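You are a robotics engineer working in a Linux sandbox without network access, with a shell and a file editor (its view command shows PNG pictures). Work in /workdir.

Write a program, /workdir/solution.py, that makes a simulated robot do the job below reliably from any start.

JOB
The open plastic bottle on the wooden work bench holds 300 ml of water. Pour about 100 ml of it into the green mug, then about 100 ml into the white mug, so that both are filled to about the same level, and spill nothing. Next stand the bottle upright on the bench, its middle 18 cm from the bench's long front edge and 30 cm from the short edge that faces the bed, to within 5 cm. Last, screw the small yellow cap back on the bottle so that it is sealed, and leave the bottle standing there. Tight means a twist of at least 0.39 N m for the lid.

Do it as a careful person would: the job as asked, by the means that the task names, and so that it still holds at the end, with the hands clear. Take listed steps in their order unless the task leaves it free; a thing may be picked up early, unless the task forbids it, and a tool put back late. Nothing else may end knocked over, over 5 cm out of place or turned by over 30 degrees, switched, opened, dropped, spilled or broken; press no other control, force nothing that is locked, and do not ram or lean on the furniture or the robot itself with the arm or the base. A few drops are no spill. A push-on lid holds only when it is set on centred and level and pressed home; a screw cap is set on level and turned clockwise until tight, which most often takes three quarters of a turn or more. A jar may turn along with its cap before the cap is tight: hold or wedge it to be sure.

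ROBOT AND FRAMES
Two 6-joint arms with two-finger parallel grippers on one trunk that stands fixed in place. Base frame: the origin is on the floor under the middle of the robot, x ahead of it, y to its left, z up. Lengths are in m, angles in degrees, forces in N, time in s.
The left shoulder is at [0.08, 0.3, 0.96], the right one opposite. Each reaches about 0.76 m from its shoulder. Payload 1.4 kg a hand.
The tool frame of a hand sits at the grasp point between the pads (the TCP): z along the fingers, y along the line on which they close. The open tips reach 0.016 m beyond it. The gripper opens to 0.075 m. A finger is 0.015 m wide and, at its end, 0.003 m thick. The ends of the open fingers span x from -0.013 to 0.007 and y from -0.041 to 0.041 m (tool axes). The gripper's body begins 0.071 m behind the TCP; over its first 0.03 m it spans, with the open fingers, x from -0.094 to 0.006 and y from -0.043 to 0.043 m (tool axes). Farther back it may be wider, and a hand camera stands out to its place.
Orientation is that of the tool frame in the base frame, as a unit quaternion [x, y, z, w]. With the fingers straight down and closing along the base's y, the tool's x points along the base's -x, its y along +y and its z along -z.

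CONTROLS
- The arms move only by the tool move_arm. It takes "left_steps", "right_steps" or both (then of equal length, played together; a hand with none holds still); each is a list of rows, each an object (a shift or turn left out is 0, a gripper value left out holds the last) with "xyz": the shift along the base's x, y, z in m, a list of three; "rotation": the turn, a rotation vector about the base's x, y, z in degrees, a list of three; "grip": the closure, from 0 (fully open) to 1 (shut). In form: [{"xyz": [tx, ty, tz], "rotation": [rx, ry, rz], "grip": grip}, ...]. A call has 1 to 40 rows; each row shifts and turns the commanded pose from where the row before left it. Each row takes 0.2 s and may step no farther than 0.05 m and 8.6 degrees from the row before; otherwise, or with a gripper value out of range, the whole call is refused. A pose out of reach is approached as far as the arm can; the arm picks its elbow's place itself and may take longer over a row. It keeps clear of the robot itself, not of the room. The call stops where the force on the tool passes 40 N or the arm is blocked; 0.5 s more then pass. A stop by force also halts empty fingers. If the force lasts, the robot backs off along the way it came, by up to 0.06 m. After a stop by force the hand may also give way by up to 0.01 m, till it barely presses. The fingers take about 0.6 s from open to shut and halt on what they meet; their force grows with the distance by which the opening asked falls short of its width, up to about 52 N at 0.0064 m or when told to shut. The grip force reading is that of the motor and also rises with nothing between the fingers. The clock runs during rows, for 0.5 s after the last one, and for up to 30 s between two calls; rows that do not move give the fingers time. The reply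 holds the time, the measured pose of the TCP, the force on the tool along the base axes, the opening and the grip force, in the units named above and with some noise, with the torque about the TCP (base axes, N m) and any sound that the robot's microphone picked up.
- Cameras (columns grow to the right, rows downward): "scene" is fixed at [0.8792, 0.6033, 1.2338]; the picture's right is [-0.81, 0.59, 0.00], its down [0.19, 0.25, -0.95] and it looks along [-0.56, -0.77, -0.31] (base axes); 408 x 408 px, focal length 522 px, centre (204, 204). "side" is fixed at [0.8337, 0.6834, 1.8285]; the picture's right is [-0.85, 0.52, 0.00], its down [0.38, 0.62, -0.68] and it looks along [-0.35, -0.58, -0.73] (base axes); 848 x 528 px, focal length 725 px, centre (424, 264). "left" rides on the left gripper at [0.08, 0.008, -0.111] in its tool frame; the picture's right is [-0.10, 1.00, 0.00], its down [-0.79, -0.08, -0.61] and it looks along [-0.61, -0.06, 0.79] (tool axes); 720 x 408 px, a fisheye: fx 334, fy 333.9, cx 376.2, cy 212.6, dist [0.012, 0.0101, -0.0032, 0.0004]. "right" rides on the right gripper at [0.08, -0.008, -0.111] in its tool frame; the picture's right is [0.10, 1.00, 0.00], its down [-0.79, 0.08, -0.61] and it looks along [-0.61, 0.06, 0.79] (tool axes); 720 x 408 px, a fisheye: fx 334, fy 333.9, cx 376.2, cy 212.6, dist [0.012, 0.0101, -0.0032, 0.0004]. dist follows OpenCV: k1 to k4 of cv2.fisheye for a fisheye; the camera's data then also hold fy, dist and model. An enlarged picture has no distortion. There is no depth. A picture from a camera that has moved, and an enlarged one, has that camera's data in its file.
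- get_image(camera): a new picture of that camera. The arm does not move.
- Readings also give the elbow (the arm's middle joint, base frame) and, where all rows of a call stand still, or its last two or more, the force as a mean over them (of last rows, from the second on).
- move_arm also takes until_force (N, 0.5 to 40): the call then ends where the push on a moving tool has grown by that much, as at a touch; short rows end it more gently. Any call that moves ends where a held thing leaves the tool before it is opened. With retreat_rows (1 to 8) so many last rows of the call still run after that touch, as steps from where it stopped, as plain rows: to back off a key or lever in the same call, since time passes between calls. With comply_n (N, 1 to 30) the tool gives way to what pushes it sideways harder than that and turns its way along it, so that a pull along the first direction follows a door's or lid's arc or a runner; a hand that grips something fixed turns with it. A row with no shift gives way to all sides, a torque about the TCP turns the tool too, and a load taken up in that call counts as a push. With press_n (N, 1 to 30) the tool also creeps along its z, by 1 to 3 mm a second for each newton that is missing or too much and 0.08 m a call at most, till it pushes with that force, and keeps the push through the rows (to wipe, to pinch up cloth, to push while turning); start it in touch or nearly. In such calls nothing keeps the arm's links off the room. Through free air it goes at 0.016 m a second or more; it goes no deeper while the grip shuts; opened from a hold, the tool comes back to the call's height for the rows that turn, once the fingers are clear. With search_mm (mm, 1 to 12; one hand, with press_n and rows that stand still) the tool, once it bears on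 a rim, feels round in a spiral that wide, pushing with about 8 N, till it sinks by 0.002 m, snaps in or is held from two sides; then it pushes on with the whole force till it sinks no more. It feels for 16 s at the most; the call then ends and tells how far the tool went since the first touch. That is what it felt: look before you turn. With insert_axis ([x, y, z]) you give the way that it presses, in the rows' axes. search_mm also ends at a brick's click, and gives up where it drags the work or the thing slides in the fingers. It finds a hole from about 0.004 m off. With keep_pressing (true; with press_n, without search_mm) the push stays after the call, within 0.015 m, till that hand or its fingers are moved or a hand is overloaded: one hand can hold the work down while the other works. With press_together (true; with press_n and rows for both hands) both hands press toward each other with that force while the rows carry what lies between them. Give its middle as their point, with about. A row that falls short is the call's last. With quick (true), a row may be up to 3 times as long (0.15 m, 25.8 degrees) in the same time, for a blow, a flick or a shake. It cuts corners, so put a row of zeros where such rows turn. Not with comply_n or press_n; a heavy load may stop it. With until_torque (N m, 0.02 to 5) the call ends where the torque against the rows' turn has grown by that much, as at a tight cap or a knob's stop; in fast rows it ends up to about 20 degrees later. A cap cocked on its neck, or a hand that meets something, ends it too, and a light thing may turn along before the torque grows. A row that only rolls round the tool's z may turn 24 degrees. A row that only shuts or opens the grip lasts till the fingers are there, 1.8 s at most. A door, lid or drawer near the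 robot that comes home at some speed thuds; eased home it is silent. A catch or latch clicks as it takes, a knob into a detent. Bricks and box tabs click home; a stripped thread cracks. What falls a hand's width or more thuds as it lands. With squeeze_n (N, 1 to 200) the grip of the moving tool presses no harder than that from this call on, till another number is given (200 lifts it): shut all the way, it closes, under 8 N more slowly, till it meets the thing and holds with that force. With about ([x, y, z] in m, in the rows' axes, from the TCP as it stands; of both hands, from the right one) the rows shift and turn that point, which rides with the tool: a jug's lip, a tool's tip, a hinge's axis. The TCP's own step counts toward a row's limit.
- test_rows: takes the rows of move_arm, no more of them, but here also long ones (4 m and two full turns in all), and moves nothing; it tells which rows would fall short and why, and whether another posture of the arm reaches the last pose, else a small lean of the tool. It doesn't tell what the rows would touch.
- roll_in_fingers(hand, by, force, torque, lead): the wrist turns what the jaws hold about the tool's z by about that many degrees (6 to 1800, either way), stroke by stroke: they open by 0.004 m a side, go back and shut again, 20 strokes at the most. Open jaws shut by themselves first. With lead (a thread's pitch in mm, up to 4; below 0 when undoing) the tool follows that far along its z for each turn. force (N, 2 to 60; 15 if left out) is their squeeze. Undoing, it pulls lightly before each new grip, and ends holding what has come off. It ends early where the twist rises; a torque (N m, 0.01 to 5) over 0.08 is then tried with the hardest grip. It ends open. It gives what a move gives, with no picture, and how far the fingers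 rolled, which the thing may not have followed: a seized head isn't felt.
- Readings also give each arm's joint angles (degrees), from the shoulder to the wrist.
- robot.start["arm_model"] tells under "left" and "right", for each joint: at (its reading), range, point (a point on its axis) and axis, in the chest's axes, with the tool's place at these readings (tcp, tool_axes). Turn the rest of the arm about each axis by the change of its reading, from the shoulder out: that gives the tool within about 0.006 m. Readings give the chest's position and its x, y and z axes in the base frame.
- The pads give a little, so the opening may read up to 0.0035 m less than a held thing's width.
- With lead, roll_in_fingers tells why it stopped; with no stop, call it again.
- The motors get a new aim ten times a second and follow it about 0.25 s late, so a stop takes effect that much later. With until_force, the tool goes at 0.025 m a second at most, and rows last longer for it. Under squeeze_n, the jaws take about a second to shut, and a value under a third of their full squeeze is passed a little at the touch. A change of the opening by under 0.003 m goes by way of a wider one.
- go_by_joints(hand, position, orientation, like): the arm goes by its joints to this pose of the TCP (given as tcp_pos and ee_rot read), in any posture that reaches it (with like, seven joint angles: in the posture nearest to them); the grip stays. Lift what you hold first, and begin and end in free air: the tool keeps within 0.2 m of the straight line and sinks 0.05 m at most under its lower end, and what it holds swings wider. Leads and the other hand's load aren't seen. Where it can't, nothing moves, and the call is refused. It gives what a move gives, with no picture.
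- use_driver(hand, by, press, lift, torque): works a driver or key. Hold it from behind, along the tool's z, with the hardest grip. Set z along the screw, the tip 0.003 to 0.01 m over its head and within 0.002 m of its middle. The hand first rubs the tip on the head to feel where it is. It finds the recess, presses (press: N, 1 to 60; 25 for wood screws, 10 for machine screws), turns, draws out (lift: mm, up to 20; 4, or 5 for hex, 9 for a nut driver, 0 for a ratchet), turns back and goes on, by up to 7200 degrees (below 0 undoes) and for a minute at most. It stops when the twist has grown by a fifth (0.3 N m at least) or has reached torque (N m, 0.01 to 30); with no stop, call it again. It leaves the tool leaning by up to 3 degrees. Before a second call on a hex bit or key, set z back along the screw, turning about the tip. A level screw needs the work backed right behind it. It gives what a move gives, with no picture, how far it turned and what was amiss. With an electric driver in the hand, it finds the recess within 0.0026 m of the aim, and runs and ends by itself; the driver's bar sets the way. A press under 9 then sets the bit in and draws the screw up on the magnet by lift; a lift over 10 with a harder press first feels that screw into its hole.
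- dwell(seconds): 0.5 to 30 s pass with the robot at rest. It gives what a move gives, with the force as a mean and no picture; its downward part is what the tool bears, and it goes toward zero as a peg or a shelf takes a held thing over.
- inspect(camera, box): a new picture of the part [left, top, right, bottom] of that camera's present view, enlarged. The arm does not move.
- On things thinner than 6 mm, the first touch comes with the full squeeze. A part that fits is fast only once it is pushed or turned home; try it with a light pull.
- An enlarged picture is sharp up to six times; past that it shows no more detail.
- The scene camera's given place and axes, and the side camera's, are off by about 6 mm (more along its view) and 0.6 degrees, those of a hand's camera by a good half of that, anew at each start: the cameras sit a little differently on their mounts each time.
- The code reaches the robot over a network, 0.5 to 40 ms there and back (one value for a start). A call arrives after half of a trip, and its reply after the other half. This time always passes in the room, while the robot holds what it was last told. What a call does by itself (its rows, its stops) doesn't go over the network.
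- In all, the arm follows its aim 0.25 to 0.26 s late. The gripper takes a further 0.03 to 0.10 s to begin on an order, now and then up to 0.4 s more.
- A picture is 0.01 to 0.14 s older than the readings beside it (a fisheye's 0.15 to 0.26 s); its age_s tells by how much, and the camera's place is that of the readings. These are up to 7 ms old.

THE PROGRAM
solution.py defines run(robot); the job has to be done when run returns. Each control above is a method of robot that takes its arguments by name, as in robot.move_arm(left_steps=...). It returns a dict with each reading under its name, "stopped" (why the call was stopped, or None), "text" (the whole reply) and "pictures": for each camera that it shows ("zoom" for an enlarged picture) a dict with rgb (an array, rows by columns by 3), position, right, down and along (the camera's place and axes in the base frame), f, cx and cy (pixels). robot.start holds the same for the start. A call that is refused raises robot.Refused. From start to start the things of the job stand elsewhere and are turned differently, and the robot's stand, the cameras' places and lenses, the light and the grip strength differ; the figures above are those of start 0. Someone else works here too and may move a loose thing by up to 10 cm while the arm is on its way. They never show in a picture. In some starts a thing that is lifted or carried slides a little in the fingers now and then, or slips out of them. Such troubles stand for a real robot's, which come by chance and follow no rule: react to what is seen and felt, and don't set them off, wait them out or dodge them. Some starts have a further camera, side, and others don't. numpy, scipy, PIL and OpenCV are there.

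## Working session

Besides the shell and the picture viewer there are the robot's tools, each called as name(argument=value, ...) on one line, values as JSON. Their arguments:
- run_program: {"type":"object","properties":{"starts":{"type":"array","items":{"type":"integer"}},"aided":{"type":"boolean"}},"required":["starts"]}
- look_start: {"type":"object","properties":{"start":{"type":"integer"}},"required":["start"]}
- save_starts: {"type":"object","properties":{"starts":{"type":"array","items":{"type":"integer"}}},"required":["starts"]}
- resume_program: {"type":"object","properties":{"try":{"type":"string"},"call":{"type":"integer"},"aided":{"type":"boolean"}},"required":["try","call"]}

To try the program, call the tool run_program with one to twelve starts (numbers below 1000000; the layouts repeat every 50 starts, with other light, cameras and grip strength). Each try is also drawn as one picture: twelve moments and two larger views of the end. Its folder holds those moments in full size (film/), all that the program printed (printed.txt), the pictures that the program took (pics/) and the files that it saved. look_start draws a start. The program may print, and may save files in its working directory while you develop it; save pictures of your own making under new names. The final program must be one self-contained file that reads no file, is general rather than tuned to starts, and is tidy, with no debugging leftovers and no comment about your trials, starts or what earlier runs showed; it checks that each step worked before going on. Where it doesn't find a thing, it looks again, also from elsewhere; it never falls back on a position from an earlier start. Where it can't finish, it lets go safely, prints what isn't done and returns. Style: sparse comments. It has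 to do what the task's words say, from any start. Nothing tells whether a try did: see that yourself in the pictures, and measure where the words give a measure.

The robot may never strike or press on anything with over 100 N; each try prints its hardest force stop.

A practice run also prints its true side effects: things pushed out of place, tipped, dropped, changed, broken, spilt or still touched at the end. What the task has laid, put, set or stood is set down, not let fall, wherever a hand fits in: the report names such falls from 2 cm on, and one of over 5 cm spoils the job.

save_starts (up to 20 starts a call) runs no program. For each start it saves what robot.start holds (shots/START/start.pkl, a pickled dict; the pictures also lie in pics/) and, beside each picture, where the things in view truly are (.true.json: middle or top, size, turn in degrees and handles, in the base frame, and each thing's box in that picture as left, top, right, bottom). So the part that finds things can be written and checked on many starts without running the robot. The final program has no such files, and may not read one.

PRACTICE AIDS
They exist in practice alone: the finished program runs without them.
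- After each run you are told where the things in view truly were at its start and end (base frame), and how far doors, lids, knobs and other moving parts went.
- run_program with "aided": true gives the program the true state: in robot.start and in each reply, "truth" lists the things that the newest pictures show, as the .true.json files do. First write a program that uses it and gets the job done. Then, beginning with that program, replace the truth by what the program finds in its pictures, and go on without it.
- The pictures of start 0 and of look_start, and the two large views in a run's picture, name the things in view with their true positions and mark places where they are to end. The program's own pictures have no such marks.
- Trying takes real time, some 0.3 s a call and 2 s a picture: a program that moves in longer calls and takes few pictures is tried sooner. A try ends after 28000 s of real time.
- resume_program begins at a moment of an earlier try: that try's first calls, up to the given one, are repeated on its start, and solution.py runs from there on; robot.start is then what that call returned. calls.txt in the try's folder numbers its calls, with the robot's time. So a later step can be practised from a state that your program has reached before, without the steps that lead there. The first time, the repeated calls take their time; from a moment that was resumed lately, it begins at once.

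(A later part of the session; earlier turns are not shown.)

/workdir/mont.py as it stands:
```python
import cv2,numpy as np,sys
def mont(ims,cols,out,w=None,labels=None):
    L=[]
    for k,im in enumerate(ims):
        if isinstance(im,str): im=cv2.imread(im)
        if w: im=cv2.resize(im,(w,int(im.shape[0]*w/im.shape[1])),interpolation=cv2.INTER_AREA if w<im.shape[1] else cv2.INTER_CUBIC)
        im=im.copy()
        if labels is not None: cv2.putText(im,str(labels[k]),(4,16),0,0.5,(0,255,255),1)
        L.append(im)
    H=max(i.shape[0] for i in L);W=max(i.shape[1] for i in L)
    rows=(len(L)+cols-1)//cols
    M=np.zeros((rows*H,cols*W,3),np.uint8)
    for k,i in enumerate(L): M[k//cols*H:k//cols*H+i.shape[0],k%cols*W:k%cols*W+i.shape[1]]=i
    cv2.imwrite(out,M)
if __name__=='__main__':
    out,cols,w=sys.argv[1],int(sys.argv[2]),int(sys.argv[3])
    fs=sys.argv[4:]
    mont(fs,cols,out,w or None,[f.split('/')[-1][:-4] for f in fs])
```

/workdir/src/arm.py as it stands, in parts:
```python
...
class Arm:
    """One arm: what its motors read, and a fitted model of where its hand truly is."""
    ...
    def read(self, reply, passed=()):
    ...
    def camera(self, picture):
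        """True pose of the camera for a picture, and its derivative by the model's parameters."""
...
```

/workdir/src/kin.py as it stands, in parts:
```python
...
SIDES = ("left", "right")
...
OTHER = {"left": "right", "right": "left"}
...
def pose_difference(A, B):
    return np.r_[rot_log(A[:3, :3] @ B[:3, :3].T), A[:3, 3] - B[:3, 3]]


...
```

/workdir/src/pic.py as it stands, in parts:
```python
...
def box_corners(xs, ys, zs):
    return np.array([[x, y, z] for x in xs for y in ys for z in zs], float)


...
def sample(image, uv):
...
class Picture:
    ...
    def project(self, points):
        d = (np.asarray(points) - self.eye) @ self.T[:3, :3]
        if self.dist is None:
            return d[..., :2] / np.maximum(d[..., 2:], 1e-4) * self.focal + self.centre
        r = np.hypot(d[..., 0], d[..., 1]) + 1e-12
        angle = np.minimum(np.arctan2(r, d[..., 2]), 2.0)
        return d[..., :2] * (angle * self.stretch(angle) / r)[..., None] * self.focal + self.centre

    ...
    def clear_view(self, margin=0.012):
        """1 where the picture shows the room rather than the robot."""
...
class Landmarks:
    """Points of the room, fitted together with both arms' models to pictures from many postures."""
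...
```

run_program(starts=[2,21,23,30,37,48], aided=true)

```text
start 2: the program ran to its end; ended at 49 s after 28 calls; force stops 0; side effects: none; picture: runs/006_start2/film.png
truly, at the start (base frame, m): water bottle middle [0.489, 0.07, 0.866], turned -116.0 degrees; mug middle [0.438, 0.198, 0.807], turned 93.0 degrees; mug middle [0.427, -0.051, 0.807], turned -172.0 degrees; front of the bench top [0.36, 0.5, 0.76], turned -90.0 degrees; purple sleep mask middle [0.601, 0.33, 0.763], its own corners [[0.569, 0.405, 0.763], [0.541, 0.274, 0.763], [0.628, 0.258, 0.763], [0.655, 0.385, 0.763]], 91% lying open; lid middle [0.59, 0.13, 0.766], turned -90.0 degrees; blue sleep mask middle [0.748, 0.267, 0.768], its own corners [[0.797, 0.269, 0.763], [0.797, 0.269, 0.768], [0.712, 0.29, 0.768], [0.712, 0.291, 0.763]], 46% lying open; purple sleep mask middle [0.596, 0.6, 0.763], its own corners [[0.54, 0.66, 0.763], [0.559, 0.528, 0.763], [0.646, 0.541, 0.763], [0.628, 0.67, 0.763]], 91% lying open
truly, at the end (base frame, m): water bottle middle [0.489, 0.07, 0.866], turned -116.0 degrees; mug middle [0.438, 0.198, 0.807], turned 93.0 degrees; mug middle [0.427, -0.051, 0.807], turned -172.0 degrees; front of the bench top [0.36, 0.5, 0.76], turned -90.0 degrees

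start 21: the program ran to its end; ended at 50 s after 28 calls; force stops 0; side effects: none; picture: runs/006_start21/film.png
truly, at the start (base frame, m): water bottle middle [0.514, 0.063, 0.866], turned -169.0 degrees; mug middle [0.539, 0.281, 0.807], turned 39.0 degrees; mug middle [0.474, -0.23, 0.807], turned 116.0 degrees; front of the bench top [0.51, 0.45, 0.76], turned -90.0 degrees; purple sleep mask middle [0.751, 0.28, 0.763], its own corners [[0.719, 0.355, 0.763], [0.691, 0.224, 0.763], [0.778, 0.208, 0.763], [0.805, 0.335, 0.763]], 91% lying open; lid middle [0.74, 0.08, 0.766], turned -90.0 degrees; purple sleep mask middle [0.746, 0.55, 0.763], its own corners [[0.69, 0.61, 0.763], [0.709, 0.478, 0.763], [0.796, 0.491, 0.763], [0.778, 0.62, 0.763]], 91% lying open
truly, at the end (base frame, m): water bottle middle [0.514, 0.063, 0.866], turned -169.0 degrees; mug middle [0.539, 0.281, 0.807], turned 39.0 degrees; mug middle [0.474, -0.23, 0.807], turned 116.0 degrees; front of the bench top [0.51, 0.45, 0.76], turned -90.0 degrees

start 23: the program ran to its end; ended at 50 s after 28 calls; force stops 0; side effects: none; picture: runs/006_start23/film.png
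truly, at the start (base frame, m): water bottle middle [0.536, -0.122, 0.866], turned 53.0 degrees; mug middle [0.447, 0.224, 0.807], turned 110.0 degrees; mug middle [0.449, -0.319, 0.807], turned 162.0 degrees; front of the bench top [0.41, 0.35, 0.76], turned -90.0 degrees; purple sleep mask middle [0.651, 0.18, 0.763], its own corners [[0.619, 0.255, 0.763], [0.591, 0.124, 0.763], [0.678, 0.108, 0.763], [0.705, 0.235, 0.763]], 91% lying open; purple sleep mask middle [0.646, 0.45, 0.763], its own corners [[0.59, 0.51, 0.763], [0.609, 0.378, 0.763], [0.696, 0.391, 0.763], [0.678, 0.52, 0.763]], 91% lying open; lid middle [0.64, -0.02, 0.766], turned -90.0 degrees
truly, at the end (base frame, m): water bottle middle [0.536, -0.122, 0.866], turned 53.0 degrees; mug middle [0.447, 0.224, 0.807], turned 110.0 degrees; mug middle [0.449, -0.319, 0.807], turned 162.0 degrees; front of the bench top [0.41, 0.35, 0.76], turned -90.0 degrees

start 30: the program ran to its end; ended at 49 s after 28 calls; force stops 0; side effects: none; picture: runs/006_start30/film.png
truly, at the start (base frame, m): water bottle middle [0.542, -0.155, 0.866], turned -15.0 degrees; mug middle [0.531, 0.071, 0.807], turned -144.0 degrees; mug middle [0.418, -0.219, 0.807], turned -103.0 degrees; front of the bench top [0.46, 0.4, 0.76], turned -90.0 degrees; purple sleep mask middle [0.701, 0.23, 0.763], its own corners [[0.669, 0.305, 0.763], [0.641, 0.174, 0.763], [0.728, 0.158, 0.763], [0.755, 0.285, 0.763]], 91% lying open; purple sleep mask middle [0.696, 0.5, 0.763], its own corners [[0.64, 0.56, 0.763], [0.659, 0.428, 0.763], [0.746, 0.441, 0.763], [0.728, 0.57, 0.763]], 91% lying open; lid middle [0.69, 0.03, 0.766], turned -90.0 degrees
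truly, at the end (base frame, m): water bottle middle [0.542, -0.155, 0.866], turned -15.0 degrees; mug middle [0.531, 0.071, 0.807], turned -144.0 degrees; mug middle [0.418, -0.219, 0.807], turned -103.0 degrees; front of the bench top [0.46, 0.4, 0.76], turned -90.0 degrees

start 37: the program ran to its end; ended at 49 s after 28 calls; force stops 0; side effects: none; picture: runs/006_start37/film.png
truly, at the start (base frame, m): water bottle middle [0.476, 0.053, 0.866], turned 112.0 degrees; mug middle [0.28, 0.106, 0.807], turned -113.0 degrees; mug middle [0.369, -0.2, 0.807], turned 68.0 degrees; front of the bench top [0.36, 0.4, 0.76], turned -90.0 degrees; purple sleep mask middle [0.601, 0.23, 0.763], its own corners [[0.569, 0.305, 0.763], [0.541, 0.174, 0.763], [0.628, 0.158, 0.763], [0.655, 0.285, 0.763]], 91% lying open; purple sleep mask middle [0.596, 0.5, 0.763], its own corners [[0.54, 0.56, 0.763], [0.559, 0.428, 0.763], [0.646, 0.441, 0.763], [0.628, 0.57, 0.763]], 91% lying open; lid middle [0.59, 0.03, 0.766], turned -90.0 degrees; blue sleep mask middle [0.748, 0.167, 0.768], its own corners [[0.797, 0.169, 0.763], [0.797, 0.169, 0.768], [0.712, 0.19, 0.768], [0.712, 0.191, 0.763]], 46% lying open; lint roller middle [0.75, 0.59, 0.786], turned -86.0 degrees
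truly, at the end (base frame, m): water bottle middle [0.476, 0.053, 0.866], turned 112.0 degrees; mug middle [0.28, 0.106, 0.807], turned -113.0 degrees; mug middle [0.369, -0.2, 0.807], turned 68.0 degrees; front of the bench top [0.36, 0.4, 0.76], turned -90.0 degrees

start 48: the program ran to its end; ended at 49 s after 28 calls; force stops 0; side effects: none; picture: runs/006_start48/film.png
truly, at the start (base frame, m): water bottle middle [0.474, 0.17, 0.866], turned 67.0 degrees; mug middle [0.476, 0.306, 0.807], turned 75.0 degrees; mug middle [0.411, -0.158, 0.807], turned 84.0 degrees; front of the bench top [0.41, 0.5, 0.76], turned -90.0 degrees; purple sleep mask middle [0.651, 0.33, 0.763], its own corners [[0.619, 0.405, 0.763], [0.591, 0.274, 0.763], [0.678, 0.258, 0.763], [0.705, 0.385, 0.763]], 91% lying open; lid middle [0.64, 0.13, 0.766], turned -90.0 degrees; purple sleep mask middle [0.646, 0.6, 0.763], its own corners [[0.59, 0.66, 0.763], [0.609, 0.528, 0.763], [0.696, 0.541, 0.763], [0.678, 0.67, 0.763]], 91% lying open; blue sleep mask middle [0.798, 0.267, 0.768], its own corners [[0.847, 0.269, 0.763], [0.847, 0.269, 0.768], [0.762, 0.29, 0.768], [0.762, 0.291, 0.763]], 46% lying open
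truly, at the end (base frame, m): water bottle middle [0.474, 0.17, 0.866], turned 67.0 degrees; mug middle [0.476, 0.306, 0.807], turned 75.0 degrees; mug middle [0.411, -0.158, 0.807], turned 84.0 degrees; front of the bench top [0.41, 0.5, 0.76], turned -90.0 degrees
truly, parts that move: right bench drawer slides from 0 (shut) to 390 (open) mm: 0 at the start, 0 to 0 on the way, 0 at the end
```

```bash
cd /workdir; cat > dev.py <<'E'
import sys,glob,pickle,os
os.environ.setdefault('OPENBLAS_NUM_THREADS','1')
for f in ['kin','arm','pic','find','plan','task']:
    if os.path.exists(f'/workdir/src/{f}.py'): exec(compile(open(f'/workdir/src/{f}.py').read(),f'/workdir/src/{f}.py','exec'))
from mont import mont
np.set_printoptions(precision=3,suppress=True,linewidth=170)
rad=np.radians;deg=np.degrees
def rgb(f): return cv2.cvtColor(cv2.imread(f),cv2.COLOR_BGR2RGB)
def bgr(p): return cv2.cvtColor(p.rgb,cv2.COLOR_RGB2BGR)
def load(run,upto=None):
    L=pickle.load(open(run+'/log.pkl','rb'));s=L[0][2]
    files=sorted((f for f in glob.glob(run+'/pics/*.png') if '/000_' not in f),key=lambda f:int(os.path.basename(f).split('_')[0]))
    arms={a:Arm(a,s) for a in SIDES};P=[];n=0;truth={}
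    for k,(name,kw,o) in enumerate(L):
        if 'left_tcp_pos' in o:
            for a in SIDES: arms[a].read(o)
        if len(P)<2:
          for x in o.get('truth',[]):
            key={'water bottle':'bottle','lid':'cap','front of the bench':'bench'}.get(x['name'])
            if x['name']=='mug': key='green' if x['centre'][1]>0 else 'white'
            if key:
                x=dict(x)
                if x['name']=='mug': x['xy']=np.array(x['centre'][:2])-0.019*np.array([math.cos(rad(x['yaw'])),math.sin(rad(x['yaw']))])
                elif key!='bench': x['xy']=np.array(x['centre'][:2])
                truth.setdefault(key,x)
        if name in('get_image','inspect') and 'refused' not in o:
            a=kw['camera'];d=dict(list(o['pictures'].values())[0]);d['rgb']=rgb(files[n]);n+=1
            if a in SIDES:
                p=Picture(d,arms[a],arms[OTHER[a]]);p.call=k;p.truth=o.get('truth');p.file=files[n-1];p.notes=o.get('notes',{});P.append(p)
                if len(P)==upto: break
    return arms,P,truth,L
def circle(c,r,n=60):
    t=np.linspace(0,2*np.pi,n);return np.array(c)+r*np.c_[np.cos(t),np.sin(t),0*t]
def draw(im,p,X,col=(0,0,255),k=1):
    cv2.polylines(im,[np.clip(((p.project(X)+.5)*k-.5)*16,-1e5,1e5).round().astype(np.int32)],False,col,1,cv2.LINE_AA,4)
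E
cat > tmp/t3.py <<'E'
exec(open('dev.py').read())
for run in sys.argv[1:]:
    arms,P,truth,L=load(run,18);t=time.time()
    M=Landmarks(P,arms)
    print(run,round(time.time()-t,1),M.support)
    for a in SIDES: m=arms[a].model;print(' ',deg(m[:9]).round(2),(m[9:12]*1000).round(1),deg(m[12:]).round(2))
    D=np.array([pose_difference(p.T,p.arm.camera(p)[0]) for p in P]);print('  res',deg(D[:,:3].std()).round(3),(D[:,3:].std()*1000).round(2),'mask z',np.median(M.points[(np.linalg.norm(M.points[:,:2]-truth['cap']['xy']-[0.01,0.2],axis=1)<0.07),2]).round(4),np.median(M.points[(np.linalg.norm(M.points[:,:2]-truth['cap']['xy']-[0.01,0.47],axis=1)<0.07),2]).round(4))
    pickle.dump((arms,P,truth,M),open(run+'/survey.pkl','wb'))
ims=[]
for p in P:
    im=bgr(p);im[p.clear_view()==0]+=np.array([60,0,0],np.uint8)
    for m in('green','white'): draw(im,p,circle([*truth[m]['xy'],0.855],0.039))
    draw(im,p,circle([*truth['bottle']['xy'],0.973],0.013));draw(im,p,circle([*truth['cap']['xy'],0.773],0.016))
    x,y,_=truth['bench']['top'];draw(im,p,np.r_[np.linspace([x-0.13,y,.76],[x-0.13,y-0.75,.76],30),np.linspace([x-0.13,y-.75,.76],[x+0.5,y-0.75,.76],30)])
    ims.append(im)
mont(ims[:12],3,'tmp/a.jpg',600)
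E
python3 tmp/t3.py runs/006_*
```

```text
runs/006_start2 3.4 [113  26 110  21  73  18 101  37 101  18  48  12  64  15  81  23  72  36]
  [-0.38  0.45  0.05 -3.81 -0.62  2.14  0.47  0.14  0.13] [-0.8 -0.4  3. ] [ 0.08  0.   -0.28  0.88]
  [-0.51  0.73  0.7  -2.93  0.03 -0.02  0.1   0.07  0.04] [  1.1  -2.5 -12.8] [ 0.05  0.06  0.26 -0.3 ]
  res 0.076 0.34 mask z 0.7462 0.748
runs/006_start21 3.6 [51 29 89 23 51 29 71 44 76 25 36 26 70 23 86 27 26 35]
  [-0.59 -0.01  0.03  1.11  0.46 -5.44  0.05  0.11  0.  ] [-1.7  2.9 -4.8] [ 0.05 -0.01 -0.36  0.38]
  [ 0.08 -0.37  0.11  2.09 -2.15  2.71 -0.1   0.37  0.32] [ 1.5  3.8 -7.2] [ 0.06  0.04 -0.15  0.1 ]
  res 0.058 0.21 mask z 0.7568 0.7573
runs/006_start23 4.5 [ 35  43  74  56  92  50 123  66  88  39  47  33  79  34 110  50  39  46]
  [ 0.53 -0.39 -0.26  2.12 -1.17 -0.68  0.21 -0.32 -0.28] [3.1 2.9 0.8] [ 0.04 -0.02 -0.35  0.63]
  [ 0.81 -0.3  -0.22  0.51 -2.1   2.88 -0.01  0.14  0.16] [-0.6  4.4 -1.8] [ 0.05  0.04 -0.22 -0.42]
  res 0.046 0.22 mask z 0.7634 0.7634
runs/006_start30 4.2 [40 15 73 13 70 17 87 11 67 18 39 13 60 16 79 16 21 20]
  [ 0.97  1.24 -0.24 -0.24  2.24  2.02  0.4  -0.01 -0.01] [ 2.   0.1 -4.7] [ 0.02  0.   -0.22  0.25]
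  [ 2.5   1.31  1.68 -6.14 -1.65  3.63  0.35 -0.12 -0.03] [ 1.1 -4.7  0.1] [ 0.01  0.1   0.69 -0.68]
  res 0.074 0.3 mask z 0.7453 0.7481
runs/006_start37 4.4 [ 65  13  75   1  90  14 119  30  92  19  39  13  67  16  85  28  49  17]
  [-0.58  0.73  0.02  1.12  0.4  -1.11  0.28  0.04 -0.  ] [ 1.3  1.3 -5.6] [ 0.02 -0.02 -0.29  0.14]
  [-0.28  1.15  0.72  0.04  1.03 -2.42 -0.51 -0.09 -0.16] [ 4.1  0.5 -1.7] [ 0.03  0.09  0.7  -0.88]
  res 0.054 0.23 mask z 0.7544 0.7553
runs/006_start48 2.9 [69 35 71 25 44 28 76 42 77 18 46 17 57 25 75 25 24 40]
  [ 0.31  0.64 -0.36  4.75 -0.14 -2.31  0.02 -0.11 -0.18] [ 5.   0.  -7.2] [ 0.03 -0.02 -0.47  0.89]
  [ 1.1  -0.26  1.01  1.92 -3.04  1.14  0.3   0.1   0.1 ] [-1.2  1.6 -2.1] [ 0.07  0.03 -0.22 -0.05]
  res 0.063 0.27 mask z 0.7579 0.7601
```

View /workdir/tmp/a.jpg

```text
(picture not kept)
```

```bash
cd /workdir; cat >> dev.py <<'E'
def capres(P,truth):
    E=[]
    for p in P:
        for x in p.truth or []:
            if x['name']=='lid' and 'box' in x:
                uv=p.project(np.r_[circle([*x['centre'][:2],0.76],0.0158),circle([*x['centre'][:2],0.772],0.0155)])+.5
                E.append((uv.min(0)+uv.max(0)-x['box'][:2]-x['box'][2:])/2)
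    return np.array(E)
E
cat > tmp/t3.py <<'E'
exec(open('dev.py').read())
for run in sys.argv[1:]:
    arms,P,truth,L=load(run,52 if '005_' in run else 18);t=time.time()
    M=Landmarks(P,arms)
    D=np.array([pose_difference(p.T,p.arm.camera(p)[0]) for p in P]);E=capres(P,truth)
    print(run,round(time.time()-t,1),'sup',np.median(M.support[::2]),np.median(M.support[1::2]),'res',deg(D[:,:3].std()).round(3),(D[:,3:].std()*1000).round(2),'mask z',*[np.median(M.points[(np.linalg.norm(M.points[:,:2]-truth['cap']['xy']-[0.01,dy],axis=1)<0.07),2]).round(4) for dy in (.2,.47)],'cap px',E.mean(0).round(1),np.sqrt((E**2).mean()).round(2))
    for a in SIDES: m=arms[a].model;print('     ',deg(m[:9]).round(2),(m[9:12]*1000).round(1),deg(m[12:]).round(2))
    pickle.dump((arms,P,truth,M),open(run+'/survey.pkl','wb'))
E
python3 tmp/t3.py runs/005_*; cat > tmp/t4.py <<'E'
exec(open('dev.py').read())
ims=[]
for run in ['runs/006_start37','runs/006_start30']:
  arms,P,truth,L=load(run,18)
  for p in (P[3],P[4]):
    im=bgr(p);t=time.time()
    g=cv2.GaussianBlur(p.rgb.astype(np.float32)@np.float32([.5,.4,.1]),(0,0),0.7);g=(255*(g/np.percentile(g,99)).clip(0,1)**0.7).astype(np.uint8)
    S=cv2.createLineSegmentDetector(cv2.LSD_REFINE_STD,0.8,0.6,1.2).detect(g)[0].reshape(-1,2,2)
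    S=S[(np.linalg.norm(S[:,0]-S[:,1],axis=1)>18)&(sample(p.clear_view(0.03),S.mean(1))>0)]
    print(len(S),time.time()-t)
    for s in S: cv2.line(im,*[tuple(x) for x in s.round().astype(int)],(0,0,255))
    ims.append(im)
mont(ims,2,'tmp/a.jpg')
E
python3 tmp/t4.py
```

```text
runs/005_start0 37.1 sup 171.5 169.0 res 0.026 0.17 mask z 0.7608 0.7608 cap px nan nan
      [ 1.22  0.16 -0.14  1.19  1.28 -0.57  0.1  -0.08 -0.07] [ 0.4 -0.8  0.1] [-0.01 -0.01 -0.02 -0.01]
      [ 1.31 -0.46 -0.01 -2.62  1.13 -2.27  0.27 -0.11 -0.16] [ 2.9 -1.8  0.6] [ 0.01 -0.01  0.07  0.26]
runs/005_start7 36.5 sup 166.0 126.5 res 0.029 0.17 mask z 0.7543 0.755 cap px nan nan
      [-0.68  0.76 -0.18  1.26  1.07  1.73 -0.14  0.13  0.14] [-0.2 -2.2  6.7] [-0.01 -0.01 -0.08 -0.18]
      [-0.02  0.8  -0.24  2.65 -1.12 -2.43  0.14 -0.   -0.05] [-0.4 -0.7  2. ] [-0.    0.   -0.01  0.8 ]
runs/005_start9 41.4 sup 182.0 156.0 res 0.039 0.19 mask z 0.7524 0.7521 cap px nan nan
      [-0.46  0.39  0.15 -2.91 -1.65 -1.17  0.05 -0.08 -0.13] [ 5.1  1.4 -8.6] [ 0.   -0.   -0.06  0.04]
      [-0.96  0.42  0.47 -1.47 -0.39 -1.21 -0.05 -0.04 -0.01] [-5.1  2.1 -4.1] [-0.   -0.01 -0.03 -0.25]
70 0.04009604454040527
76 0.026079177856445312
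76 0.0312039852142334
63 0.02260446548461914/workdir/tmp/t3.py:6: RuntimeWarning: Mean of empty slice.
  print(run,round(time.time()-t,1),'sup',np.median(M.support[::2]),np.median(M.support[1::2]),'res',deg(D[:,:3].std()).round(3),(D[:,3:].std()*1000).round(2),'mask z',*[np.median(M.points[(np.linalg.norm(M.points[:,:2]-truth['cap']['xy']-[0.01,dy],axis=1)<0.07),2]).round(4) for dy in (.2,.47)],'cap px',E.mean(0).round(1),np.sqrt((E**2).mean()).round(2))
numpy/_core/_methods.py:144: RuntimeWarning: invalid value encountered in scalar divide
  ret = ret.dtype.type(ret / rcount)
```

View /workdir/tmp/a.jpg

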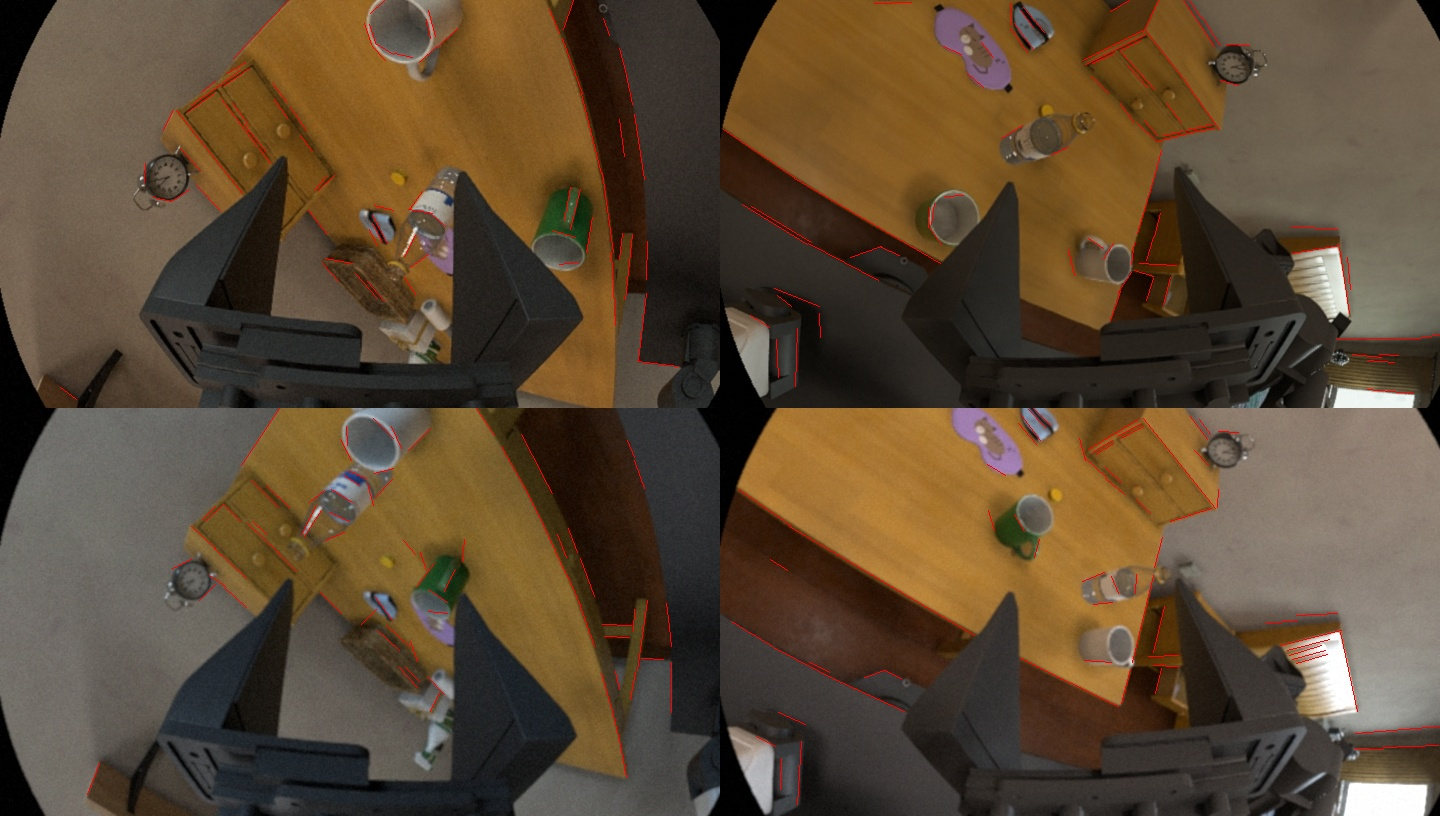

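```bash
cd /workdir; cat > tmp/t5.py <<'E'
exec(open('dev.py').read())
ims=[]
for run,k in [('runs/006_start37',3),('runs/006_start30',3),('runs/006_start2',0),('runs/006_start21',6)]:
    arms,P,truth,M=pickle.load(open(run+'/survey.pkl','rb'));p=P[k]
    Lg=np.log(cv2.GaussianBlur(p.rgb.astype(np.float32),(0,0),0.9)+12)
    G=box_corners(np.arange(.4,.7,.02),np.arange(-.2,.5,.02),[.76]);uv=p.project(G);ok=sample(p.clear_view(),uv)>0
    W=np.median(sample(Lg,uv)[ok],0);print(np.exp(W)-12)
    d=Lg-W;a=d[...,0]-d[...,1];b=d[...,2]-d[...,1]
    f=lambda x:cv2.applyColorMap((128+x*127).clip(0,255).astype(np.uint8),cv2.COLORMAP_JET)
    ims+=[bgr(p),f(a/0.8),f(b/1.0)]
mont(ims,3,'tmp/a.jpg',520)
E
python3 tmp/t5.py
```

```text
[138.962  93.555  35.614]
[127.391  98.726  45.224]
[129.368  88.122  35.525]
[167.739 118.717  46.596]
```

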